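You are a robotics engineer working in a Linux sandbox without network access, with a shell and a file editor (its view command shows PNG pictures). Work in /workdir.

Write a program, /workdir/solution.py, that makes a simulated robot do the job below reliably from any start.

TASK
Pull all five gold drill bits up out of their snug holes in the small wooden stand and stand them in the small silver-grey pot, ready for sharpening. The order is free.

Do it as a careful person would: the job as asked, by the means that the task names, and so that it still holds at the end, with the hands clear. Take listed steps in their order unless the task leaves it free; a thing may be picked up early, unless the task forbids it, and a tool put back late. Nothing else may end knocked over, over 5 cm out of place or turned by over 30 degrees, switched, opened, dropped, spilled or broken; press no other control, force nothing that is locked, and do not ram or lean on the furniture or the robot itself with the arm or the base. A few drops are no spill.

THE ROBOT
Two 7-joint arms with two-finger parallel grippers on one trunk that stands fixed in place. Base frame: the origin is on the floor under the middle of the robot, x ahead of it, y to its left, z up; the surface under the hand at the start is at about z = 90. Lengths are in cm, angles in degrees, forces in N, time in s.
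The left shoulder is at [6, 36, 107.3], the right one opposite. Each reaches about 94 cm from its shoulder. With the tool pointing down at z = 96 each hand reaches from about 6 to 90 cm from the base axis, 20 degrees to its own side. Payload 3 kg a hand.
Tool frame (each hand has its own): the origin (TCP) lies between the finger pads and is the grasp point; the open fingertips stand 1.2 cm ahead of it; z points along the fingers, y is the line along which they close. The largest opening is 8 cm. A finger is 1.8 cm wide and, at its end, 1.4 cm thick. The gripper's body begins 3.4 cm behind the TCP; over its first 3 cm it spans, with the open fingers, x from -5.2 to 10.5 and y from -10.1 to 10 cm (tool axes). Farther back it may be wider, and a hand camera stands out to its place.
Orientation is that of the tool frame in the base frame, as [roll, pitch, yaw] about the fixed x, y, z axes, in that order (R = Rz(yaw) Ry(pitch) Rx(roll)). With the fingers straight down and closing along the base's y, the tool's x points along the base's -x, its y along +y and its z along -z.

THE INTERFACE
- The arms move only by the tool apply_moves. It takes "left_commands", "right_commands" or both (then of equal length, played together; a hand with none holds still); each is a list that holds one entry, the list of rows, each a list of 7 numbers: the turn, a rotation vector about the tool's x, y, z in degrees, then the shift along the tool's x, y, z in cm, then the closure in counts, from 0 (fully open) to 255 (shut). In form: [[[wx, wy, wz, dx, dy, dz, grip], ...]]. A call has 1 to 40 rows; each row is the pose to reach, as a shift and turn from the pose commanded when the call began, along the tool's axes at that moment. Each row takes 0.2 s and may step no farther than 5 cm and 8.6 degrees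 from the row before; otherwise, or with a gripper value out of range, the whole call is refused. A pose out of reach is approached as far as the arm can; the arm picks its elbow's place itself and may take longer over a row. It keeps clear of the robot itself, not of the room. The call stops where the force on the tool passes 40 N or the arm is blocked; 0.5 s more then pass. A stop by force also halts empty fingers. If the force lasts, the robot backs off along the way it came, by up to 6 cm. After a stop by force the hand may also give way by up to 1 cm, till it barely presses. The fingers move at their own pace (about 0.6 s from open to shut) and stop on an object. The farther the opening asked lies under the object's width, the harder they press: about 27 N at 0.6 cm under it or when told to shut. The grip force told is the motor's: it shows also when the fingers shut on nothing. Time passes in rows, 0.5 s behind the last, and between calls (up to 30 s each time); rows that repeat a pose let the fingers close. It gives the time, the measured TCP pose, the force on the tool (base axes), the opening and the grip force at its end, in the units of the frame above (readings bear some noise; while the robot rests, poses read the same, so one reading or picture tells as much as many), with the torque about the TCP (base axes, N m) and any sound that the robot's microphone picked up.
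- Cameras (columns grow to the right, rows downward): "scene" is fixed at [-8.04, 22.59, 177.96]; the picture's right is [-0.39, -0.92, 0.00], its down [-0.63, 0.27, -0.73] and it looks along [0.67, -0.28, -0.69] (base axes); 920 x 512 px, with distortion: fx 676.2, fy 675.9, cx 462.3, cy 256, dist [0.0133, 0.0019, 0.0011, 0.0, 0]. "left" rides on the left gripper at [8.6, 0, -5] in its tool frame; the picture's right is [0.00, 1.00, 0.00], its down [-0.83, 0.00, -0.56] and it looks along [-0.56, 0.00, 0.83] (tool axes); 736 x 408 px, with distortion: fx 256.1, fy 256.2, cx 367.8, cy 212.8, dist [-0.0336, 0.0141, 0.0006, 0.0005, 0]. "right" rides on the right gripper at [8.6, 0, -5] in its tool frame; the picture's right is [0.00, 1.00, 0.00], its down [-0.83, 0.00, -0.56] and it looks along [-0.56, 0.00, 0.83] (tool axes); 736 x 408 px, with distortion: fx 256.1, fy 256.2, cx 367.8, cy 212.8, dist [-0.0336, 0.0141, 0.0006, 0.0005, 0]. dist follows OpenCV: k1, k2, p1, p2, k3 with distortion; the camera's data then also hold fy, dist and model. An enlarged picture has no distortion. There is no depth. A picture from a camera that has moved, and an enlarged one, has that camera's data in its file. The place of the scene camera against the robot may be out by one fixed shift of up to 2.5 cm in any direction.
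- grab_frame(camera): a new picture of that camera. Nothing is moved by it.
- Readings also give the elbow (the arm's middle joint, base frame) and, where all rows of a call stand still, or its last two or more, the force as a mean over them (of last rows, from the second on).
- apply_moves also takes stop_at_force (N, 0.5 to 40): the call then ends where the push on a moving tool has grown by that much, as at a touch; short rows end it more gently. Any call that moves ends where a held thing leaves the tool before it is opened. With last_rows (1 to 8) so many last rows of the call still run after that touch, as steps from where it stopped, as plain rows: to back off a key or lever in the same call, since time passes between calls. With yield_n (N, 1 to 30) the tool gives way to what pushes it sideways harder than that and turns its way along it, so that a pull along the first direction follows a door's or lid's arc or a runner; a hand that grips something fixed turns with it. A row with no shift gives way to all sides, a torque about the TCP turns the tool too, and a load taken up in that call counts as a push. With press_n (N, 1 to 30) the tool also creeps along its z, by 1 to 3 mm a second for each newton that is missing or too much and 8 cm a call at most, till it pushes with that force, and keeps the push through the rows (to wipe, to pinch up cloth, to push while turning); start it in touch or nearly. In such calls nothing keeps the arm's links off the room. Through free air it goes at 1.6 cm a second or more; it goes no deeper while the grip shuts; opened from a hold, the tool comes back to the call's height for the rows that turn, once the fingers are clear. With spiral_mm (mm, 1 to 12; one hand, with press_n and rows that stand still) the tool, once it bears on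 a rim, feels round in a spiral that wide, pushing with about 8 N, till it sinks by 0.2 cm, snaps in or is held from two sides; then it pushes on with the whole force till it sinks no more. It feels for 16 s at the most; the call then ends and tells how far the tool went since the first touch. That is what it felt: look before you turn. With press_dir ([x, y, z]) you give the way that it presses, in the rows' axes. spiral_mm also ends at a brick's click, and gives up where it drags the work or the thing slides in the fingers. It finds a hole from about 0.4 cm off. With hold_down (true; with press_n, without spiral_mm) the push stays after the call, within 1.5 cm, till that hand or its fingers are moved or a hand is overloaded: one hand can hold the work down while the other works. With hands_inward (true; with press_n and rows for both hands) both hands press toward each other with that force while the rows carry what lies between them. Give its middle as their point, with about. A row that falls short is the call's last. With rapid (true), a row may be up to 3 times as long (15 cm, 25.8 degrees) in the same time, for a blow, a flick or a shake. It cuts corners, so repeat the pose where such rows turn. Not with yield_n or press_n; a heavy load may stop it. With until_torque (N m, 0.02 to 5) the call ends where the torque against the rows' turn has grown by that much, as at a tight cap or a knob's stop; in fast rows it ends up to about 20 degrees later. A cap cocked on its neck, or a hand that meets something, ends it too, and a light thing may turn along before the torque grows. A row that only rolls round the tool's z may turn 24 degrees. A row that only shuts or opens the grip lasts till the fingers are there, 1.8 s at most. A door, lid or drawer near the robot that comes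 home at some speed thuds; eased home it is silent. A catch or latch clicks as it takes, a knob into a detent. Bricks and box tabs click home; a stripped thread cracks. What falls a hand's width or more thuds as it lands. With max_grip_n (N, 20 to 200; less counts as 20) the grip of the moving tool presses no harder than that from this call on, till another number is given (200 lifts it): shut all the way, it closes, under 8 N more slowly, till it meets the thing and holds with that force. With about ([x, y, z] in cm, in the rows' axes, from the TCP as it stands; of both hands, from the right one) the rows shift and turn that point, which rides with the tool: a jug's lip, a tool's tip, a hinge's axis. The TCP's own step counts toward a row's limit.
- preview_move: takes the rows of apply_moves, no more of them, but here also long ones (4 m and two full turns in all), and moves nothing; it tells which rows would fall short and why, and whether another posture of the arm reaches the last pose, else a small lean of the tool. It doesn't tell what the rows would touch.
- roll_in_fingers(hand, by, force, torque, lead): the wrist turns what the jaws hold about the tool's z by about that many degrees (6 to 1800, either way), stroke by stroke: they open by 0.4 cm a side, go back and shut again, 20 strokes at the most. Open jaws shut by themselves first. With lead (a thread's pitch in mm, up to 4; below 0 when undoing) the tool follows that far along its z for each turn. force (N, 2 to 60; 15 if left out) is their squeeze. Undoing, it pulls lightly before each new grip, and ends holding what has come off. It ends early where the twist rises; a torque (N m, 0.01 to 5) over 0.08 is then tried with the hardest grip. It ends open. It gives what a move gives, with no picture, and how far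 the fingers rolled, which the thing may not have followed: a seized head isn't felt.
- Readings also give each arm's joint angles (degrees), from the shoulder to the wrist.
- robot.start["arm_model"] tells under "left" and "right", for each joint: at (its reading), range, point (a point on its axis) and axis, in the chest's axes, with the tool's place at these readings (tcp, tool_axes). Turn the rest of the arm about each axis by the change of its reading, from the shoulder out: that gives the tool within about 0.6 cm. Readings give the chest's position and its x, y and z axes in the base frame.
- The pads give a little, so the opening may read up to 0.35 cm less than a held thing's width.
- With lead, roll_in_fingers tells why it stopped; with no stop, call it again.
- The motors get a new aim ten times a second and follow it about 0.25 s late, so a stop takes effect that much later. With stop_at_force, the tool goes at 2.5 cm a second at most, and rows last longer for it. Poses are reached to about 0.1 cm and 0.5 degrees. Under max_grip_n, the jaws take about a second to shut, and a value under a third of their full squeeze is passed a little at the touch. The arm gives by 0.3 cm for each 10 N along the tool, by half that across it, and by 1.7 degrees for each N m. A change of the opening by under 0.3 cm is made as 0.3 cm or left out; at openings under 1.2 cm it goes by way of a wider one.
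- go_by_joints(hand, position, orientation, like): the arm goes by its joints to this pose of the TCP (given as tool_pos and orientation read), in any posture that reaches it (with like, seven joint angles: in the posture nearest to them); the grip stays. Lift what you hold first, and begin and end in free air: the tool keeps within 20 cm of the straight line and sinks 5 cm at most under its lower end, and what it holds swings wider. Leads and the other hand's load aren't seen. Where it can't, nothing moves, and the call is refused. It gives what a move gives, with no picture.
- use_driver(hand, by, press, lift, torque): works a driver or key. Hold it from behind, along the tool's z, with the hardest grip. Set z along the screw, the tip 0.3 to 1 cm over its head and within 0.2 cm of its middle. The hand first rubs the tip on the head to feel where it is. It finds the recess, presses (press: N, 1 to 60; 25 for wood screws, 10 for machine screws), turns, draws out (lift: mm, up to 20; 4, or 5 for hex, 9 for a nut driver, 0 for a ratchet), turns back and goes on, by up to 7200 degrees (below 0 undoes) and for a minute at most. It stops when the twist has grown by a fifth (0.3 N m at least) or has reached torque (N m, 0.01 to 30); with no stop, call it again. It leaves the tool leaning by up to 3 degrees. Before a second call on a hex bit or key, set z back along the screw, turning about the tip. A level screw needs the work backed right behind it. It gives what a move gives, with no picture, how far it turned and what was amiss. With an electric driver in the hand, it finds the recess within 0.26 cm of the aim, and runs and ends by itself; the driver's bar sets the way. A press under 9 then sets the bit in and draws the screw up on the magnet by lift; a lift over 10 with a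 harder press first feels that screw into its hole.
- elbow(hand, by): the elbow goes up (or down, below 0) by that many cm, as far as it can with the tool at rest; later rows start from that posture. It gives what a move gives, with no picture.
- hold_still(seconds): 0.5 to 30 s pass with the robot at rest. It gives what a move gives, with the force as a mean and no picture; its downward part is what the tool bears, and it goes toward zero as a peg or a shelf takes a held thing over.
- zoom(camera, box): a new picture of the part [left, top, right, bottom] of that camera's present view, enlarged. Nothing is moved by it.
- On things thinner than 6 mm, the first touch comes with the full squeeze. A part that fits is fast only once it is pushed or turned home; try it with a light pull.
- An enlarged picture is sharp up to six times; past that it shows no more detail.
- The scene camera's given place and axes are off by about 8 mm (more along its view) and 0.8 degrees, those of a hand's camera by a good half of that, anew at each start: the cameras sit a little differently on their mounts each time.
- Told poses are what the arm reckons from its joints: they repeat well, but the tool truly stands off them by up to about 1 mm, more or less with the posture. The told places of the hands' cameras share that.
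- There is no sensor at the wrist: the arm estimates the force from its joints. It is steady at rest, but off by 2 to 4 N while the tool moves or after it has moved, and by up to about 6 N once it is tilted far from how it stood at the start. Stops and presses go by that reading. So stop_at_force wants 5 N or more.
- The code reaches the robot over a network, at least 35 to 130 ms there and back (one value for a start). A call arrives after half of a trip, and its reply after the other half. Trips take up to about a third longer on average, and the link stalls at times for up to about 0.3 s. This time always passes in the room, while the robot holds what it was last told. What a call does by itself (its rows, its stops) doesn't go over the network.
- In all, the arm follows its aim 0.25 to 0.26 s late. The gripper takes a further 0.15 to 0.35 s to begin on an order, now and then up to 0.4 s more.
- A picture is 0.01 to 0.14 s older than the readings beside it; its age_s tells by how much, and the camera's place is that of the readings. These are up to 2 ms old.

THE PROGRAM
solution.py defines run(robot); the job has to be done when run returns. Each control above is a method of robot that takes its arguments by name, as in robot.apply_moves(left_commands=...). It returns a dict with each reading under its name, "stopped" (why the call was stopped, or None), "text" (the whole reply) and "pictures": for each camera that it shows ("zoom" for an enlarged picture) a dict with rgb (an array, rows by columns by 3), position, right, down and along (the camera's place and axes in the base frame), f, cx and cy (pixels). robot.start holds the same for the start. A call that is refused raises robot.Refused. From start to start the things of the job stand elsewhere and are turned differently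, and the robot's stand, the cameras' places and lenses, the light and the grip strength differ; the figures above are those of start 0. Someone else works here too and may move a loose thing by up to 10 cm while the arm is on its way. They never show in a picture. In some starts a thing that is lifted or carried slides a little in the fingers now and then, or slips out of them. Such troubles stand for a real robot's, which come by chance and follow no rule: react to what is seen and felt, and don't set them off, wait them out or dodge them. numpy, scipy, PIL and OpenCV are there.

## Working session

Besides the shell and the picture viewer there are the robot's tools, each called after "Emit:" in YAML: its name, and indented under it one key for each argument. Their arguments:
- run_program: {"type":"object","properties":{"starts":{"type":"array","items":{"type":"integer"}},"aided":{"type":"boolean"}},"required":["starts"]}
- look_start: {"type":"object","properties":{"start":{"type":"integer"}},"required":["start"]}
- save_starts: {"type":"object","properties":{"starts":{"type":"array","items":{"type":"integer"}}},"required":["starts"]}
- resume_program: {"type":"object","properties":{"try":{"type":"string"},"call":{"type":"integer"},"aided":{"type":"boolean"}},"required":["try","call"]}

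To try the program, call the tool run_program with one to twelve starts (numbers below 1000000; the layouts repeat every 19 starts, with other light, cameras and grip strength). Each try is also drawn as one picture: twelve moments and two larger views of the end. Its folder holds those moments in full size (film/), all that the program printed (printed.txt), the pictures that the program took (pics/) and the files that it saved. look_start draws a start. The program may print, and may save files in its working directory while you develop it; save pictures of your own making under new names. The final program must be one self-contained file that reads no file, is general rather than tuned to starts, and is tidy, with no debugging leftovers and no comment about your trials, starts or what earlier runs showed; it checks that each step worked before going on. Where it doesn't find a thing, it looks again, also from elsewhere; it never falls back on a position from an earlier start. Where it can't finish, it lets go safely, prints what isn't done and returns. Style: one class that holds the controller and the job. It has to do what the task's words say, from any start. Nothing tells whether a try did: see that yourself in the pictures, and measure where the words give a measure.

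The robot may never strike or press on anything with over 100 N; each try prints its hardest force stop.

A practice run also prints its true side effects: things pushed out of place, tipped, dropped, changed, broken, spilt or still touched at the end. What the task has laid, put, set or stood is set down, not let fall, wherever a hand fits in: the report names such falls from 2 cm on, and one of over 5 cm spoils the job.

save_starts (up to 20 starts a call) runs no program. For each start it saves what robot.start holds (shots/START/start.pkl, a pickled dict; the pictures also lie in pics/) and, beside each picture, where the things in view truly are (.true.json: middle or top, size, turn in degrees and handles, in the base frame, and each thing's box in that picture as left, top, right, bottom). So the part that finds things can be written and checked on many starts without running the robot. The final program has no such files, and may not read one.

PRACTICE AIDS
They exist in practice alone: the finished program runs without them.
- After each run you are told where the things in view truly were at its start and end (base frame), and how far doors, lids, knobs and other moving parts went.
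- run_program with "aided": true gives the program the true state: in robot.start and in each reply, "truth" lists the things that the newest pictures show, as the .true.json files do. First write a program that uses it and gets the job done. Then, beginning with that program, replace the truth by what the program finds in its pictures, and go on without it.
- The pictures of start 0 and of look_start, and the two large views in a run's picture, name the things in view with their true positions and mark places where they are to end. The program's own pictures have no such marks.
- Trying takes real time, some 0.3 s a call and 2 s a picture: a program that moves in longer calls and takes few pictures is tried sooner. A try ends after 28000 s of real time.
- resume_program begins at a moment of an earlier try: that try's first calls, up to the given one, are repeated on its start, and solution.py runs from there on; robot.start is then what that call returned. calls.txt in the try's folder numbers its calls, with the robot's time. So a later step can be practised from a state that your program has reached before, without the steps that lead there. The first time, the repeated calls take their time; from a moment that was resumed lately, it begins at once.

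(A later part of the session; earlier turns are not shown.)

```bash
cd /workdir && cat parts/p2.py
```

```text
    # ---------------------------------------------------------------- pictures

    @staticmethod
    def make_view(camera, picture):
        rgb = cv2.GaussianBlur(np.asarray(picture["rgb"], np.float32)[..., :3], (0, 0), 0.8)
        red, green, blue = np.moveaxis(rgb, -1, 0)
        warmth = np.minimum((red - blue) / (red + blue + 12), 1.8 * (green - blue) / (green + blue + 12))
        axes = np.transpose([picture["right"], picture["down"], picture["along"]])
        lens = picture.get("dist")
        return dict(camera=camera, pose=pose_of(Rotation.from_matrix(axes).as_matrix(), picture["position"]),
                    focus=np.array([picture["f"], picture.get("fy", picture["f"])]),
                    centre=np.array([picture["cx"], picture["cy"]]), lens=np.zeros(5) if lens is None else lens,
                    size=np.array(red.shape[::-1]), warmth=warmth, wood=(red - 0.7 * blue) / 400,
                    light=np.log(rgb.mean(-1) + 10))

    def snap(self, camera=None):
        camera = camera or self.hand
        view = self.make_view(camera, self.robot.grab_frame(camera=camera)["pictures"][camera])
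        balls = self.tool_balls()
        view["own"] = np.c_[apply(self.tool(), balls[:, :3]), balls[:, 3]][balls[:, 2] > -3]
        view["sees"] = lambda points, tool=self.tool(): self.in_sight(tool[None], points, balls)[0]
        return view

    def camera_pose(self, view):
        mount = self.mounts[view["camera"]]
        return self.to_bench @ view["pose"] @ pose_of(turn(mount[3:]), mount[:3])

    def project(self, view, points, pose=None):
        """Pixels of points; those behind the camera land far outside the picture."""
        pose = self.camera_pose(view) if pose is None else pose
        local = (points - pose[..., None, :3, 3]) @ pose[..., :3, :3]
        x, y = np.moveaxis(np.clip(local[..., :2] / np.maximum(local[..., 2:], 1e-3), -3, 3), -1, 0)
        k1, k2, p1, p2, k3 = view["lens"]
        r2 = np.minimum(x * x + y * y, 3.5)
        gain = 1 + r2 * (k1 + r2 * (k2 + r2 * k3))
        bent = np.stack([x * gain + 2 * p1 * x * y + p2 * (r2 + 2 * x * x),
                         y * gain + 2 * p2 * x * y + p1 * (r2 + 2 * y * y)], -1)
        return view["centre"] + view["focus"] * bent

    def plan_view(self, view, layer, xs, ys, height, outside):
        """A layer of the picture as seen from above on a level plane, indexed [x, y]."""
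        points = np.stack(np.meshgrid(xs, ys, [height], indexing="ij"), -1)[:, :, 0]
        return sample(layer, self.project(view, points), outside)

    # ---------------------------------------------------------------- finding the stand

    @staticmethod
    def stand_edges(eye):
        """Points on the stand's edges as seen from an eye, and the edges' directions."""
        ring = circle(24)
        points, directions = [], []
        for y in POSTS:
            points.append([0, y, POST_TOP] + POST_RADIUS * ring)
            directions.append(np.cross(UP, ring))
            bearing = np.arctan2(eye[1] - y, eye[0])
            spread = np.arccos(min(1, POST_RADIUS / np.hypot(eye[1] - y, eye[0])))
            for angle in (bearing - spread, bearing + spread):
                foot = np.array([POST_RADIUS * np.cos(angle), y + POST_RADIUS * np.sin(angle), 0])
                points.append(foot + np.linspace(PLANK[5] + 0.6, POST_TOP - 0.4, 6)[:, None] * UP)
                directions.append([UP] * 6)
        corners = PLANK[[[0, 2], [1, 2], [1, 3], [0, 3]]]
        for side, count in enumerate((10, 30, 10, 30)):
            for z in PLANK[4:]:
                start, end = np.r_[corners[side - 4], z], np.r_[corners[side - 3], z]
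                points.append(start + (end - start) * np.linspace(0.08, 0.92, count)[:, None])
                directions.append([unit(end - start)] * count)
        return np.vstack(points), np.vstack(directions)

    def outline(self, view, solids, scale=1):
        """A mask of convex solids, each given by its corners."""
        mask = np.zeros(view["size"][::-1] * scale, np.uint8)
        for solid in solids:
            pixels = np.round((self.project(view, solid) + 0.5) * scale - 0.5).astype(np.int32)
            cv2.fillConvexPoly(mask, cv2.convexHull(pixels), 1)
        return mask

    @staticmethod
    def drum(middle, radius, heights):
        return np.vstack([np.r_[middle, z] + radius * circle(24) for z in heights])

    def find_stand_edges(self, view, reach):
        """Where the stand's outline really runs, searched across the expected outline."""
        points, directions = self.stand_edges(self.camera_pose(view)[:3, 3])
        pixels = self.project(view, points)
        normals = unit(self.project(view, points + 0.01 * directions) - pixels)[:, ::-1] * [1, -1]
        cuts = np.linspace(PLANK[2], PLANK[3], 7)
        solids = [self.drum((0, y), POST_RADIUS, (PLANK[5], POST_TOP)) for y in POSTS]
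        solids += [np.array([[x, y, z] for x in PLANK[:2] for y in pair for z in PLANK[4:]]) for pair in zip(cuts, cuts[1:])]
        body = self.outline(view, solids, 3)
        bits = self.outline(view, [self.drum((0, y), 0.8, (POST_TOP, 104.5)) for y in POSTS[:BIT_COUNT]])

        def inside(offset):
            return sample(body, (pixels + offset * normals + 0.5) * 3 - 0.5) > 0
        normals[inside(1.2) & ~inside(-1.2)] *= -1
        usable = inside(-0.8) & inside(-3) & ~inside(0.8) & ~inside(4) & (sample(bits, pixels + 2 * normals) == 0)
        usable &= ((pixels > reach + 3) & (pixels < view["size"] - reach - 4)).all(1)
        offsets = np.arange(-reach, reach + 0.01, 0.25)
        across = pixels[:, None] + offsets[:, None] * normals[:, None]
        drop = sample(view["wood"], across - normals[:, None]) - sample(view["wood"], across + normals[:, None])
        best = drop.argmax(1)
        usable &= (drop.max(1) > 0.012) & (best > 0) & (best < len(offsets) - 1)
        return points[usable], (pixels + (offsets[best, None] - 0.35) * normals)[usable], normals[usable]

    def set_bench(self, place):
        self.bench_place = np.array(place, float)
        self.to_bench = np.linalg.inv(pose_of(turn(place[3] * UP), place[:3]))

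    def fit_stand(self, views, reaches, with_mount=True):
        """Fit the bench frame, and how the hand's camera sits on its mount, to the stand's outline.

        Returns how many edge points agree in each view.
        """
        cameras = [self.hand] * with_mount
        slack = np.tile(MOUNT_SLACK, len(cameras))

        def misses(values):
            self.set_bench(values[:4])
            self.mounts.update(zip(cameras, values[4:].reshape(-1, 6)))
            return [((self.project(view, points) - pixels) * normals).sum(1)
                    for view, (points, pixels, normals) in zip(views, edges)]

        values = np.concatenate([self.bench_place] + [self.mounts[name] for name in cameras])
        for reach in reaches:
            edges = [self.find_stand_edges(view, reach) for view in views]
            values = least_squares(lambda v: np.concatenate(misses(v) + [v[4:] / slack, v[2:3] / 0.005]), values,
                                   loss="soft_l1", f_scale=0.5, x_scale="jac", max_nfev=15).x
            agreeing = [int((abs(miss) < 0.7).sum()) for miss in misses(values)]
        return agreeing

    def refit_stand(self, views):
        """Fit the stand from its present place and, since its posts look alike, from places up and down the row."""
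        place, fits = self.bench_place, []
        for shift in (0, -1.5, 1.5, -3, 3):
            self.set_bench(place + shift * np.r_[turn(place[3] * UP)[:, 1], 0])
            self.mounts[self.hand] = np.zeros(6)
            fits.append((self.fit_stand(views, (14, 9, 6, 4, 3)), self.bench_place, self.mounts[self.hand]))
            if min(fits[-1][0]) >= 55:
                break
        agreeing, place, self.mounts[self.hand] = max(fits, key=lambda fit: sum(fit[0]))
        self.set_bench(place)
        return agreeing

    def stand_guesses(self, view):
        """Places (x, y, 0, heading) in the base frame where a short strip of wood lies on a dull ground."""
        self.set_bench(np.zeros(4))
        xs, ys = np.arange(0, 130, 0.5), np.arange(-120, 120, 0.5)
        wood = self.plan_view(view, np.clip((view["warmth"] - 0.2) / 0.15, 0, 1), xs, ys, 92.8, 0.3)
        x, y = np.mgrid[-17:17.1:0.5, -17:17.1:0.5]
        headings = np.radians(np.arange(0, 180, 5))
        scores = []
        for heading in headings:
            across, along = abs(x * np.cos(heading) + y * np.sin(heading)), abs(y * np.cos(heading) - x * np.sin(heading))
            core = (across < 1.8) & (along < 10.5)
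            ground = (across < 7) & (along < 16) & ((across > 4.5) | (along > 13))
            ends = (across < 2) & (along > 12.5) & (along < 16)
            kernel = core / core.sum() - 0.6 * ground / ground.sum() - 0.4 * ends / ends.sum()
            scores.append(cv2.filter2D(wood, -1, kernel.astype(np.float32)))
        score, turned = np.max(scores, 0), np.argmax(scores, 0)
        guesses = []
        for i, j in peaks(score, 17, 4):
            middle, heading = np.array([xs[i], ys[j], 0]), headings[turned[i, j]]
            heading += np.pi * (middle @ turn(heading * UP)[:, 0] < 0)
            if score[i, j] > 0.4:
                guesses.append(np.r_[middle - POSTS.mean() * turn(heading * UP)[:, 1], heading])
        return guesses

    def contrast_along(self, view, layer, starts, ends, diameter):
        """By how much a rod along each line stands out from its left and its right in a layer of the picture."""
        points = np.linspace(starts, ends, 16, axis=-2)
        aside = unit(np.cross(points - self.camera_pose(view)[:3, 3], (ends - starts)[..., None, :]))
        within, beside = (np.array([sample(view[layer], self.project(view, points + k * aside)) for k in (-offset, offset)])
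                          for offset in (0.2 * diameter, diameter / 2 + 0.45))
        return within.mean(0) - beside

    def post_scores(self, view):
        """How plainly gold shows over each post, from 0 to 1."""
        feet = np.outer(POSTS, [0, 1, 0]) + PLANK[5] * UP
        contrast = self.contrast_along(view, "warmth", feet + 6.5 * UP, feet + np.outer(bit_length(BORES) - 0.3, UP), 0.7)
        return np.clip(contrast.mean(0) / 0.2, 0, 1).mean(-1)

    def stand_contrast(self, view):
        """Near 1 where the whole stand shows as wood and the bench round it does not."""
        posts = np.outer(POSTS, [0, 1, 0])
        body = self.outline(view, [self.drum(post[:2], POST_RADIUS, (BENCH_TOP, POST_TOP)) for post in posts])
        near, far = (self.outline(view, [np.vstack([self.drum(post[:2], r, (BENCH_TOP, POST_TOP)) for post in posts])])
                     for r in (3.0, 5.5))
        wood = view["warmth"] > 0.25
        shown = (sample(wood, self.project(view, posts + 93.5 * UP)) > 0).mean()
        return shown * max(0, wood[body > 0].sum() / (body.sum() + 1) - 2 * wood[far > near].sum() / ((far > near).sum() + 1))

    def spot_stand(self, views):
        """Set the bench frame from the one view that shows the stand best. Returns whether any does."""
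        best, place, found = 15, self.bench_place, False
        for view in views:
            for guess in self.stand_guesses(view):
                self.set_bench(guess)
                agreeing = self.fit_stand([view], (10, 6, 4, 3), with_mount=False)[0]
                gold = np.sort(self.post_scores(view))[-BIT_COUNT:].mean()
                wooden = self.stand_contrast(view)
                quality = agreeing * wooden * (0.3 + gold)
                if quality > best:
                    best, place, found = quality, self.bench_place, True
        self.trace("spot", best)
        self.set_bench(place)
        return found

    # ---------------------------------------------------------------- finding the pot

    @staticmethod
    def rim(middle, count=12):
        return np.r_[middle, RIM_HEIGHT + 0.1] + RIM_RADIUS * circle(count)

    @staticmethod
    def rim_score(inner, rim, outer):
        """Near 1 for a rim that is brighter than the pot's inside, and either brighter than the bench or seen against glare."""
        plain = 0.6 * np.clip((rim - inner) / 0.25, -1, 1) + 0.4 * np.clip((rim - outer) / 0.15, -0.5, 1)
        return np.maximum(plain, np.clip((np.minimum(rim - inner, outer - rim) - 0.05) / 0.2, -1, 0.8))

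    def pot_guesses(self, view, low=(-56, -36), high=(19, 44)):
        """Places, with scores, where a bright grey ring of the rim's size shows at the rim's height."""
        cell, pad = 0.16, 24
        xs, ys = (np.arange(a - pad * cell, b + pad * cell, cell) for a, b in zip(low, high))
        light = self.plan_view(view, view["light"], xs, ys, RIM_HEIGHT, np.nan)
        grey = np.nan_to_num(self.plan_view(view, view["warmth"], xs, ys, RIM_HEIGHT, np.nan), nan=1) < 0.22

        def at(plan, offset):
            i, j = pad + np.round(offset[:2] / cell).astype(int)
            return plan[i:i + len(xs) - 2 * pad, j:j + len(ys) - 2 * pad]
        score = 0
        for way in circle(28):
            ring = (at(light, way * (RIM_RADIUS + k)) for k in (-0.5, 0, 0.5))
            score = score + np.nan_to_num(self.rim_score(*ring)) * at(grey, way * RIM_RADIUS) / 28
        return [(score[i, j], np.array([xs[i + pad], ys[j + pad]])) for i, j in peaks(score, 15, 3)]

    def fit_pot(self, views, guess):
        """The rim's middle fitted to the views, and the share of the rim that agrees with it."""
        ways = circle(60)
        for reach in (0.5, 0.3, 0.2):
            found = []
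            for view in views:
                across = np.r_[guess, RIM_HEIGHT] + ways[:, None] * (RIM_RADIUS + np.linspace(-reach, reach, 31))[:, None]
                inner, rim, outer = (sample(view["light"], self.project(view, across + k * ways[:, None]), np.nan)
                                     for k in (-0.3, 0, 0.3))
                ridge = np.nan_to_num(np.maximum(2 * (rim - np.maximum(inner, outer)), 0.2 * (outer - inner)))
                points = across[np.arange(len(ways)), ridge.argmax(1)]
                found.append(points[(ridge.max(1) > 0.12) & (sample(view["warmth"], self.project(view, points)) < 0.22), :2])
            found = np.vstack(found)
            if len(found) < 8:
                return guess, 0
            fit = least_squares(lambda m: np.linalg.norm(found - m, axis=1) - RIM_RADIUS, guess, loss="cauchy", f_scale=0.06)
            guess = fit.x
        return guess, (abs(fit.fun) < 0.11).sum() / len(ways) / len(views)

    def shows_rim(self, view, middle):
        """Whether a rim at that place would be seen from above and mostly unhidden."""
        rim = self.rim(middle, 36)
        return unit(self.camera_pose(view)[:3, 3] - rim.mean(0))[2] > 0.5 and view["sees"](rim).mean() > 0.5

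    def rim_match(self, view, guess):
        """The rim's middle fitted near a guess, and how well the part that is in sight looks like the rim."""
        middle, share = self.fit_pot([view], guess)
        seen = view["sees"](self.rim(middle, 36))
        if seen.mean() < 0.35:
            return middle, 0
        inner, rim, outer = (self.project(view, np.r_[middle, RIM_HEIGHT] + circle(36)[seen] * (RIM_RADIUS + k))
                             for k in (-0.45, 0, 0.45))
        score = self.rim_score(*(sample(view["light"], pixels) for pixels in (inner, rim, outer)))
        grey = np.maximum(sample(view["warmth"], inner), sample(view["warmth"], rim)) < 0.22
        uncovered = max(grey.mean(), 0.6)
        return middle, (score * grey).mean() / uncovered + 0.5 * min(1, share / seen.mean() / uncovered)

    def pot_in(self, view, near):
        """The pot's place, if this view of the working hand shows its rim near the given place."""
        fits = [self.rim_match(view, guess) for guess in (near, self.pot_guesses(view, near - 5, near + 5)[0][1])]
        self.trace("pot_in", near, *fits[0], *fits[1])
        fits = [(middle, match) for middle, match in fits if match > (0.52 if np.linalg.norm(middle - near) < 0.8 else 0.85)]
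        return max(fits, key=lambda fit: fit[1])[0] if fits else None

    # ---------------------------------------------------------------- finding bits

    def stray_warmth(self, view):
        """The picture's warmth, left out where the stand, the pot's mouth, the fingers or a known bit show."""
        solids = [self.drum((0, y), POST_RADIUS + 0.3, (BENCH_TOP, POST_TOP + 0.2)) for y in POSTS]
        solids += [np.array([[x, y + k, z] for x in (-2.8, 2.8) for k in (-2.3, 2.3) for z in (BENCH_TOP, 91)]) for y in POSTS]
        solids += [np.vstack([self.drum(self.pot, RIM_RADIUS, (RIM_HEIGHT,)), self.drum(self.pot, 4.0, (103,))])]
        known = (self.outline(view, solids) > 0) | self.discs(view, view["own"])
        for bit in self.bits:
            if bit["ends"] is not None:
                known |= self.discs(view, np.c_[np.linspace(*bit["ends"], 20), np.ones(20)])
        return np.where(known, np.nan, view["warmth"].clip(0, 0.6))

    def streak_guesses(self, views, bit):
        """Scores and ends of gold streaks, as long as the bit's fluted part, that lie on the bench in all the views."""
        cell, half = 0.25, (1 - SHANK) * bit["length"] / 2
        xs, ys = np.arange(-55, 21, cell), np.arange(-38, 55, cell)
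        x, y = np.mgrid[-5:5.01:cell, -5:5.01:cell]
        ways = circle(36)[:18]

        def contrast(plan, way):
            along, across = x * way[0] + y * way[1], y * way[0] - x * way[1]
            bands = [np.float32((abs(along) < half) & (abs(across - k) < 0.25)) for k in (0, -1.1, 1.1)]
            layers = np.nan_to_num(plan), np.float32(np.isfinite(plan))
            sums = [[cv2.filter2D(layer, -1, band / band.sum()) for layer in layers] for band in bands]
            middle, left, right = (total / np.maximum(share, 0.05) for total, share in sums)
            return (middle - np.maximum(left, right)) * sums[0][1] * np.clip(sums[1][1] + sums[2][1] - 0.2, 0, 1)

        plans = [self.plan_view(view, self.stray_warmth(view), xs, ys, BENCH_TOP + 0.4, np.nan) for view in views]
        scores = [np.min([contrast(plan, way) for plan in plans], 0) for way in ways]
        score, turned = np.max(scores, 0), np.argmax(scores, 0)
        return [(score[i, j], [xs[i], ys[j], BENCH_TOP + 0.4] + np.outer([-half, half], ways[turned[i, j]]))
                for i, j in peaks(score, 21, 3) if score[i, j] > 0.1]

    def fit_loose(self, views, bit, streak):
        """Foot and tip of a loose bit that the first view shows as that streak, and how well the views agree."""
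        length, diameter = bit["length"], bit["diameter"]

        def ends_of(flutes):
            axes = unit(flutes[:, 1] - flutes[:, 0])
            return flutes.mean(1)[:, None] + np.array([[-1 - SHANK], [1 - SHANK]]) / 2 * length * axes[:, None]

        def shown(view, layer, ends, first, last, scale):
            starts, stops = (ends[:, 0] + share * (ends[:, 1] - ends[:, 0]) for share in (first, last))
            return np.tanh(self.contrast_along(view, layer, starts, stops, diameter) / scale).min(0).clip(-0.2, 1).mean(-1)

        def worth(ends):
            total = sum(shown(view, "warmth", ends, SHANK, 1, 0.35) + 0.4 * shown(view, "light", ends, 0, SHANK, -0.5)
                        - 0.1 * shown(view, "warmth", ends, 1, 1.1, 0.35)
                        - 0.1 * shown(view, "warmth", ends, SHANK - 0.1, SHANK, 0.35) for view in views)
            gaps = self.distance(np.linspace(ends[:, 0], ends[:, 1], 12, axis=1)) - diameter / 2
            floating = np.sort(abs(gaps).reshape(-1, 2, 6).min(2), 1)
            upright = np.linalg.norm((ends[:, 1] - ends[:, 0])[:, :2], axis=1) < 1.5
            unrest = 0.2 * floating[:, 0] + 0.3 * np.minimum(floating[:, 1], 0.6) * ~upright
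            return total / len(views) - unrest - 0.3 * np.maximum(-gaps - 0.1, 0).max(1)

        rays = self.camera_pose(views[0])[:3, 3] - streak
        heights = np.mgrid[0:11:0.4, 0:11:0.4].reshape(2, -1, 1).swapaxes(0, 1)
        flutes = streak + heights * rays / rays[:, 2:]
        flutes = np.vstack([flutes, flutes[:, ::-1]])
        for spread in np.geomspace(0.7, 0.05, 10):
            best = np.repeat(flutes[np.argsort(-worth(ends_of(flutes)))[:40]], 20, 0)
            noise = 0.6 * self.random.normal(size=best.shape)
            noise += 2 * self.random.normal(size=(len(best), 1, 1)) * unit(best[:, 1:] - best[:, :1])
            flutes = best + spread * noise * (np.arange(len(best)) % 20 > 0)[:, None, None]
            flutes[1::20] = flutes[1::20, ::-1].copy()
        ends = ends_of(flutes)[[worth(ends_of(flutes)).argmax()]]
        gold = np.sort([shown(view, "warmth", ends, SHANK, 1, 0.2)[0] for view in views])
        self.trace("loose", ends.ravel(), gold, [shown(view, "light", ends, 0, SHANK, -0.5)[0] for view in views], worth(ends))
        return ends[0], min(gold[-2], worth(ends)[0])

    def discs(self, view, balls):
        """A mask of balls (x, y, z, radius)."""
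        pose = self.camera_pose(view)
        depth = (balls[:, :3] - pose[:3, 3]) @ pose[:3, 2]
        balls, depth = balls[depth > 2], depth[depth > 2]
        mask = np.zeros(view["size"][::-1], np.uint8)
        for (x, y), size in zip(self.project(view, balls[:, :3]), 1.1 * view["focus"][0] * balls[:, 3] / depth):
            cv2.circle(mask, (int(x), int(y)), int(size) + 1, 1, -1)
        return mask > 0

    def gold_evidence(self, view):
        """Above zero where gold shows that nothing known accounts for, below zero where there is none."""
        evidence = np.clip((view["warmth"] - 0.15) / 0.2, 0, 1) - 0.45
        skin = np.argwhere(abs(self.fixed_map[45:127, 60:170, 21:46] + 0.3) < 0.55) + MAP_ORIGIN + [45, 60, 21]
        known = [skin] + [np.linspace(*bit["ends"], 20) for bit in self.bits if bit["where"] == "stand"]
        known = np.vstack(known + [[[x, y, 90.4] for x in np.arange(-2, 2.1) for y in np.arange(-7.5, 14)]])
        evidence[self.discs(view, np.c_[known, np.full(len(known), 0.85)]) & (evidence > 0)] = 0
        evidence[self.discs(view, view["own"])] = 0
        return cv2.GaussianBlur(evidence, (0, 0), 1.8)

    def flute_samples(self, view, bit, feet, axes):
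        """Pixels along the gold part of a bit that stands in the pot in each given way, and the area each stands for."""
        points = feet[:, None] + axes[:, None] * bit["length"] * np.linspace(0.45, 0.97, 10)[:, None]
        pixels = self.project(view, points)
        sight = self.camera_pose(view)[:3, 3] - points
        mouth = points + sight * (RIM_HEIGHT - points[..., 2:]) / sight[..., 2:]
        shown = (points[..., 2] > RIM_HEIGHT) | (np.linalg.norm(mouth[..., :2] - self.pot, axis=-1) < MOUTH_RADIUS - 0.1)
        shown &= ((pixels > 0) & (pixels < view["size"] - 1)).all(-1)
        spacing = np.linalg.norm(np.gradient(pixels, axis=1), axis=-1) * np.linalg.norm(sight, axis=-1) / view["focus"][0]
        column, row = np.moveaxis(np.round(pixels * shown[..., None]).astype(int), -1, 0)
        return row, column, shown * (spacing + 0.08) * bit["diameter"]

    def fit_potted(self, views):
        """Work out how the bits stand in the pot. Returns those that do not show there."""
        bits = sorted(self.bits_in("pot"), key=lambda bit: -bit["length"])
        layers = [self.gold_evidence(view) for view in views]
        grid = np.mgrid[-2.4:2.5:0.3, -2.4:2.5:0.3].reshape(2, -1).T
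        options = []
        for bit in bits:
            low, high = (grid[np.linalg.norm(grid, axis=1) < r - bit["diameter"] / 2 + 0.15] for r in (FLOOR_RADIUS, MOUTH_RADIUS))
            low, high = np.repeat(low, len(high), 0), np.tile(high, (len(low), 1))
            feet = np.vstack([bit["ends"][0], np.c_[self.pot + low, np.full(len(low), POT_FLOOR)]])
            axes = unit(np.vstack([bit["ends"][1] - bit["ends"][0], np.c_[high - low, np.full(len(low), RIM_HEIGHT - POT_FLOOR)]]))
            slack = (FLOOR_RADIUS + MOUTH_RADIUS - bit["diameter"]) - np.linalg.norm(low, axis=1) - np.linalg.norm(high, axis=1)
            lean = np.linalg.norm(high - low, axis=1)
            likely = np.r_[0.3, -0.12 * np.minimum(np.maximum(slack, 0), lean)]
            options.append((feet, axes, likely, [self.flute_samples(view, bit, feet, axes) for view in views]))

        def ends_of(k, choice):
            return options[k][0][choice] + np.outer([0, bits[k]["length"]], options[k][1][choice])

        def scores(k, chosen):
            feet, axes, total, samples = options[k]
            others = [(ends_of(j, choice), bits[j]["diameter"] / 2) for j, choice in chosen.items() if j != k]
            taken = [np.c_[np.linspace(0.6 * ends[0] + 0.4 * ends[1], ends[1], 24), np.full(24, r)] for ends, r in others]
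            for view, layer, (row, column, area) in zip(views, layers, samples):
                if taken:
                    layer = np.where(self.discs(view, np.vstack(taken)), np.minimum(layer, 0.05), layer)
                total = total + (layer[row, column] * area).sum(1) / len(views)
            for ends, r in others:
                normal = unit(np.cross(axes, ends[1] - ends[0]) + 1e-6)
                close = np.linalg.norm(feet - ends[0], axis=1) + np.linalg.norm(axes - unit(ends[1] - ends[0]), axis=1) * 4
                apart = np.maximum(abs(((feet - ends[0]) * normal).sum(1)), np.minimum(close, 1) * (close > 0))
                total = total - 0.8 * np.maximum(r + bits[k]["diameter"] / 2 - 0.2 - apart, 0)
            return total

        best = None
        for trial in range(4):
            chosen = {k: 0 for k in range(len(bits))} if trial == 0 else {}
            order = self.random.permutation(len(bits)) if trial > 1 else range(len(bits))
            for k in [*order] * 3:
                chosen[k] = scores(k, chosen).argmax()
            worth = sum(scores(k, {j: chosen[j] for j in range(k)})[chosen[k]] for k in chosen)
            if not best or worth > best[0]:
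                best = worth, chosen
        support = []
        for k, choice in sorted(best[1].items()):
            bits[k]["ends"] = ends_of(k, choice)
            shown = [(layer[row[choice], column[choice]], area[choice]) for layer, (row, column, area) in zip(layers, options[k][3])]
            support.append(0.45 + sum(value @ area for value, area in shown) / (sum(area.sum() for _, area in shown) + 0.1))
        self.trace("potted", np.array(support), np.array([bit["ends"].mean(0)[:2] for bit in bits]).ravel())
        return [bit for bit, share in zip(bits, support) if share < 0.55]

    def trace(self, *a):
        if getattr(self, 'verbose', 0): print(*[np.round(x, 2) if not isinstance(x, str) else x for x in a])
```

```bash
cd /workdir && cat parts/p3.py && cat devtest.py devtail.py
```

```text
    # ---------------------------------------------------------------- moving

    def call(self, control, **arguments):
        """Use one of the robot's controls. Returns why it was stopped, if it was."""
        try:
            reply = getattr(self.robot, control)(**arguments)
        except self.robot.Refused as refusal:
            raise Refusal(f"{control} was refused: {refusal}")
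        self.reading.update(reply)
        if self.held:
            self.check_hold(self.held)
        return reply["stopped"]

    def holds(self, bit):
        return -0.38 < self.opening() - bit["diameter"] < 0.25

    def check_hold(self, bit):
        """Notice a bit that has left the fingers, or has slid to their ends, where the pads sink in deeper."""
        foot, tip = bit["in_hand"]
        if not self.holds(bit):
            self.held = None
            bit.update(where="lost", last_seen=apply(self.tool(), bit["in_hand"]).mean(0))
            raise Slip("a bit slipped out of the fingers")
        if self.opening() < bit["gripped_at"] - 0.07:
            axis = unit(foot - tip)
            bit.update(in_hand=bit["in_hand"] + max(0.6 - tip @ axis, 0) * axis, gripped_at=0)
            self.trace("slid", self.opening())

    def play(self, rows, **options):
        rows = [[*map(float, row), self.grip[self.hand]] for row in rows]
        return self.call("apply_moves", **{self.hand + "_commands": [rows]}, **options)

    def glide(self, goal, pace=1.5, **options):
        """Move the tool along a straight line, by about pace cm a row."""
        step = np.linalg.inv(self.tool()) @ goal
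        row = np.r_[Rotation.from_matrix(step[:3, :3]).as_rotvec(degrees=True), step[:3, 3]]
        count = int(np.clip(max(np.linalg.norm(row[:3]) / 4, np.linalg.norm(row[3:]) / pace) + 1, 1, 40))
        return self.play(np.linspace(0 * row, row, count + 1)[1:], **options)

    def set_opening(self, opening):
        self.held = None
        self.grip[self.hand] = int(round(255 * (1 - opening / 8)))
        self.play(np.zeros((3, 6)))

    def opening(self):
        return self.reading[self.hand + "_width"]

    def find_route(self, goal, margin):
        """Postures that lead to the goal with room to spare, from a lazily checked random roadmap."""
        start, balls = self.joints(), self.tool_balls()
        ends = np.array([start, goal])
        end_room = np.minimum(self.room(ends, balls), margin)

        def spare(postures):
            wanted = (end_room - 0.3 + 0.12 * cdist(postures * LEVERS, ends * LEVERS)).min(1)
            return self.room(postures, balls) - np.minimum(wanted, margin)

        def free(a, b):
            return spare(np.linspace(a, b, int(np.linalg.norm((a - b) * LEVERS)) + 3)).min() > 0

        if free(start, goal):
            return [goal]
        low, high = self.arms[self.hand]["limits"].T + [[0.2], [-0.2]]
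        for count, spread in ((300, 0.3), (600, 0.6), (1200, 1.0)):
            nodes = start + np.clip(self.random.uniform(-0.3, 1.3, (count, 1)), 0, 1) * (goal - start)
            nodes += self.random.normal(0, spread, (count, 7)) * self.random.uniform(0.1, 1, (count, 1))
            raised = shifted(self.chain(nodes[::2])[1], self.random.uniform(0, 15, (count // 2, 1)) * UP)
            nodes[::2] = self.solve(nodes[::2], raised, 6)[0]
            nodes = np.clip(nodes, low, high)
            nodes = np.vstack([ends, nodes[(spare(nodes) > 0.3) & (self.chain(nodes)[1][:, 2, 2] < 0.3)]])
            lengths = cdist(nodes * LEVERS, nodes * LEVERS) ** 1.3 + 15
            checked = set()
            for _ in range(count):
                total, before = dijkstra(lengths, indices=1, return_predecessors=True)
                if not np.isfinite(total[0]):
                    break
                path = [0]
                while path[-1] != 1:
                    path.append(before[path[-1]])
                for a, b in zip(path, path[1:]):
                    if (a, b) not in checked and not free(nodes[a], nodes[b]):
                        lengths[a, b] = lengths[b, a] = np.inf
                        break
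                    checked.add((a, b))
                else:
                    return self.shorten(nodes[path], free)
        return None

    @staticmethod
    def shorten(path, free):
        route, at = [], 0
        while at < len(path) - 1:
            at = next(k for k in range(len(path) - 1, at, -1) if k == at + 1 or free(path[at], path[k]))
            route.append(path[at])
        return route

    def swing(self, start, end, splits=3):
        """Go from one posture to another; a move that is refused is made in halves, a very short one in a straight line."""
        goal = self.chain(end)[1][0]
        pose = np.linalg.inv(self.to_bench) @ goal
        try:
            stopped = self.call(
                "go_by_joints", hand=self.hand, position=pose[:3, 3].tolist(), like=np.degrees(end).tolist(),
                orientation=Rotation.from_matrix(pose[:3, :3]).as_euler("xyz", degrees=True).tolist())
        except Refusal:
            self.trace("refused", splits)
            if splits:
                self.swing(start, (start + end) / 2, splits - 1)
                return self.swing((start + end) / 2, end, splits - 1)
            stopped = self.glide(goal, stop_at_force=12)
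        if stopped:
            raise Trouble(f"the arm was stopped on its way: {stopped}")

    def travel(self, goal, margin=3.0):
        """Take the arm to a posture, round whatever is in the way."""
        route = self.find_route(goal, margin) or self.find_route(goal, margin / 2)
        if not route:
            raise Trouble("there is no free way for the arm")
        for start, end in zip([self.joints()] + route, route):
            postures = np.linspace(start, end, int(abs((end - start) * LEVERS).max() / 40) + 2)
            for pair in zip(postures, postures[1:]):
                self.swing(*pair)

    # ---------------------------------------------------------------- choosing poses

    @staticmethod
    def crowding(room, margin):
        return 3 * np.maximum(1 - room / margin, 0) ** 2 + 25 * np.maximum(margin / 5 - room, 0)

    def hand_cost(self, tops, ends, balls, margin):
        """How close the hand comes to the room and to loose things on the straight way from top to end."""
        tools = np.stack([ends + share * (tops - ends) for share in (0, 0.1, 0.25, 0.5, 0.75, 1)], 1)
        room = self.ball_room(tools, balls, self.room_map).min(1)
        gap = self.ball_room(tools[:, :3], balls).min(1)
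        return self.crowding(room, margin) + 3 * np.clip(0.3 - gap, 0, 2) + 0.4 * np.clip(1.2 - gap, 0, 1)

    def arm_cost(self, seeds, tops, ends, near, margin, rounds):
        """Postures for the tops, and how awkward the arm is on the way from there to the ends."""
        postures, arrived = self.solve(seeds, tops, rounds)
        low, high = self.arms[self.hand]["limits"].T
        moving, room, play = postures, FAR, np.pi
        for share in (0, 1 / 3, 2 / 3, 1):
            if share:
                moving, followed = self.solve(moving, tops + share * (ends - tops), 4)
                arrived &= followed
            room = np.minimum(room, self.arm_room(*self.chain(moving)))
            play = np.minimum(play, np.minimum(moving - low, high - moving).min(1))
        cost = self.crowding(room, margin) + 5 * np.maximum(0.42 - play, 0) + 1000 * ~arrived
        cost += 2 * np.maximum(abs(moving - postures).max(1) - 0.6, 0)
        return postures, cost + 0.012 * np.linalg.norm((postures - near) * LEVERS, axis=1)

    def choose(self, strokes, choices, jitter, balls, near=None, margin=3.0):
        """The best straight stroke of the tool, with a posture for its top.

        strokes turns rows of free parameters into top poses, end poses and costs of its own;
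        the given choices of those are sifted and the best of them are improved by random jitter.
        """
        near = self.joints() if near is None else near
        tops, ends, cost = strokes(choices)
        choices = choices[np.argsort(cost + self.hand_cost(tops, ends, balls, margin))[:max(200, len(choices) // 8)]]
        choices = np.repeat(choices, 2, 0)
        seeds = near + self.random.normal(0, 0.7, (len(choices), 7)) * (np.arange(len(choices)) % 2)[:, None]
        for step in range(9):
            tops, ends, cost = strokes(choices)
            postures, arm = self.arm_cost(seeds, tops, ends, near, margin, 8 if step else 25)
            cost = cost + arm + self.hand_cost(tops, ends, balls, margin)
            best = np.argsort(cost)[:25]
            plan = dict(top=tops[best[0]], end=ends[best[0]], posture=postures[best[0]], cost=cost[best[0]],
                        choice=choices[best[0]])
            if step >= 2 and not 2.5 < plan["cost"] < 40:
                break
            noise = np.tile(np.r_[0, 0.2, 0.3, 0.5, 0.5, 0.7, 1, 1], len(best))[:, None]
            choices = np.repeat(choices[best], 8, 0) + noise * jitter * self.random.normal(size=(len(noise), len(jitter)))
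            seeds = np.repeat(postures[best], 8, 0) + noise * self.random.normal(0, 0.2, (len(noise), 7))
        return plan

    def in_sight(self, tools, points, balls):
        """Which of the points the hand's camera sees from each of the tool poses."""
        view = self.first_views[self.hand]
        cameras = tools @ self.arms[self.hand]["camera"]
        pixels = self.project(view, points, cameras)
        seen = ((pixels > 12) & (pixels < view["size"] - 12)).all(-1)
        eye = self.arms[self.hand]["camera"][:3, 3]
        rays = unit(apply(np.linalg.inv(tools), points) - eye)
        for ball in balls[balls[:, 2] > -3]:
            away = np.linalg.norm(ball[:3] - eye)
            seen &= rays @ (ball[:3] - eye) < np.sqrt(away ** 2 - ball[3] ** 2)
        lines = np.linspace(points + 0 * cameras[:, None, :3, 3], cameras[:, None, :3, 3] + 0 * points, 18)[1:-2]
        return seen & (self.distance(lines, self.room_map).min(0) > 0.2)

    def look_at(self, points, span, unlike=(), side=None, margin=3.0):
        """Bring the hand's camera to where it sees most of the points, from within a span of distances.

        It looks from above, or from the given side, and otherwise than in the given views.
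        """
        camera, balls = self.arms[self.hand]["camera"], self.tool_balls()
        earlier = np.array([self.camera_pose(view) for view in unlike]).reshape(-1, 4, 4)

        def strokes(choices):
            heading, lean, aim, away = choices[:, :1], choices[:, 1:3], choices[:, 3:5], np.clip(choices[:, 5:], *span)
            axes = turn(np.c_[lean, 0 * heading]) @ turn(heading * UP) @ np.diag([-1, 1, -1])
            sight = unit(np.c_[aim, np.ones(len(aim))]) * away @ camera[:3, :3].T + camera[:3, 3]
            tools = pose_of(axes, points.mean(0) - np.einsum("nij,nj->ni", axes, sight))
            cost = 6 * (1 - self.in_sight(tools, points, balls).mean(1)) + 0.5 * np.linalg.norm(lean, axis=1)
            cameras = tools @ camera
            bearing = unit(cameras[:, :3, 3] - points.mean(0))
            cost += 4 * (np.maximum(0.85 - bearing[:, 2], 0) if side is None else np.linalg.norm(bearing - side, axis=1))
            cost += 2.0 * (self.ball_room(tools, balls) < margin)
            if self.held:
                foot, tip = self.held["in_hand"]
                cost += 1.5 * np.arccos(np.clip(axes[:, 2] @ unit(tip - foot), -1, 1))
            for pose in earlier:
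                turned = Rotation.from_matrix(cameras[:, :3, :3] @ pose[:3, :3].T).magnitude()
                parallax = np.linalg.norm(bearing - unit(pose[:3, 3] - points.mean(0)), axis=1)
                cost += 1.5 * np.maximum(1 - turned / 0.9, 0) + 2.5 * np.maximum(1 - parallax / 0.45, 0)
            return tools, tools, cost

        choices = self.random.uniform([-np.pi, -0.8, -0.8, -0.5, -0.45, span[0]],
                                      [np.pi, 0.8, 0.8, 0.5, 0.25, span[1]], (1500, 6))
        plan = self.choose(strokes, choices, np.array([0.2, 0.1, 0.1, 0.08, 0.08, 2]), balls, margin=margin)
        self.trace("look", plan["cost"], plan["top"][:3, 3])
        if plan["cost"] > 25:
            raise Trouble("the camera can't be brought to a view of the place")
        self.travel(plan["posture"], margin)
        return self.snap()


_take = BitMover.take
def _take_drop(s, bit):
    first = "dropped" not in bit and bit["where"] == "stand"
    _take(s, bit)
    if first and bit["post"] in _DROPS:
        bit["dropped"] = True
        rng = np.random.default_rng(int(abs(s.bench_place[:2]).sum() * 10) + bit["post"] + _SEED)
        plan = s.plan_standing(bit, bit["in_hand"]); route = s.find_route(plan["posture"], 3.0)
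        qs = np.vstack([np.linspace(a, b, 10) for a, b in zip([s.joints()] + route, route)])
        s.travel(qs[int(len(qs) * rng.uniform(0.15, 0.85))])
        s.trace("FORCED DROP at", s.tool()[:3, 3])
        s.robot.apply_moves(**{s.hand + "_commands": [[[0, 0, 0, 0, 0, 0, 190]] * 4 + [[0, 0, 0, 0, 0, 0, 255]] * 4]})
        s.play(np.zeros((3, 6)))
BitMover.take = _take_drop
_DROPS, _SEED = (3, 1), 0
_take2 = BitMover.take
def _take_move(s, bit):
    _take2(s, bit)
    if bit["post"] in _MOVES and "moved" not in bit:
        bit["moved"] = True
        rng = np.random.default_rng(int(abs(s.bench_place[:2]).sum() * 10) + bit["post"] + _SEED)
        while True:
            a = rng.uniform(0, 6.28); p = s.pot + rng.uniform(1.5, 10) * np.array([np.cos(a), np.sin(a)])
            if s.distance(np.array([[*p, 97], [*p, 104.]]), s.room_map).min() > 4.5: break
        s.trace("FORCED MOVE", s.pot, p); s.set_pot(p)
BitMover.take = _take_move
_MOVES = (4, 1)
_DROPS, _SEED = (2,), 5


import pickle as _pk, time as _tm, traceback as _tb
class _Proxy:
    def __init__(s, r): s.r = r; s.start = r.start; s.Refused = r.Refused; s.log = [("start", {}, r.start)]
    def __getattr__(s, n):
        def f(**k):
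            try: o = getattr(s.r, n)(**k)
            except s.r.Refused as e:
                s.log.append((n, k, str(e))); raise
            s.log.append((n, k, o))
            if o.get("stopped") and "stop_at_force" not in k: print(len(s.log) - 1, "STOP", n, o["stopped"], file=_F)
            return o
        return f
def _fmt(x):
    try: return x if isinstance(x, str) else np.round(np.asarray(x, float), 2)
    except Exception: return str(x)
def run(robot):
    global _F
    _F = open("trace.txt", "w"); p = _Proxy(robot); np.set_printoptions(precision=2, suppress=True, linewidth=200)
    BitMover.trace = lambda s, *a: print(len(p.log) - 1, "%.0f" % s.reading["time"], *map(_fmt, a), file=_F, flush=True)
    b = BitMover(p)
    try: b.run()
    except Exception:
        t = _tb.format_exc(); print(t, file=_F); print("CRASH", " | ".join(l.strip() for l in t.splitlines()[-4:])[-300:])
    finally:
        print("t=%.0f cpu=%.0f calls=%d" % (b.reading["time"], _tm.process_time(), len(p.log)))
        _pk.dump(dict(log=p.log, to_bench=b.to_bench, mounts=b.mounts, hand=b.hand), open("log.pkl", "wb")); _F.close()
```

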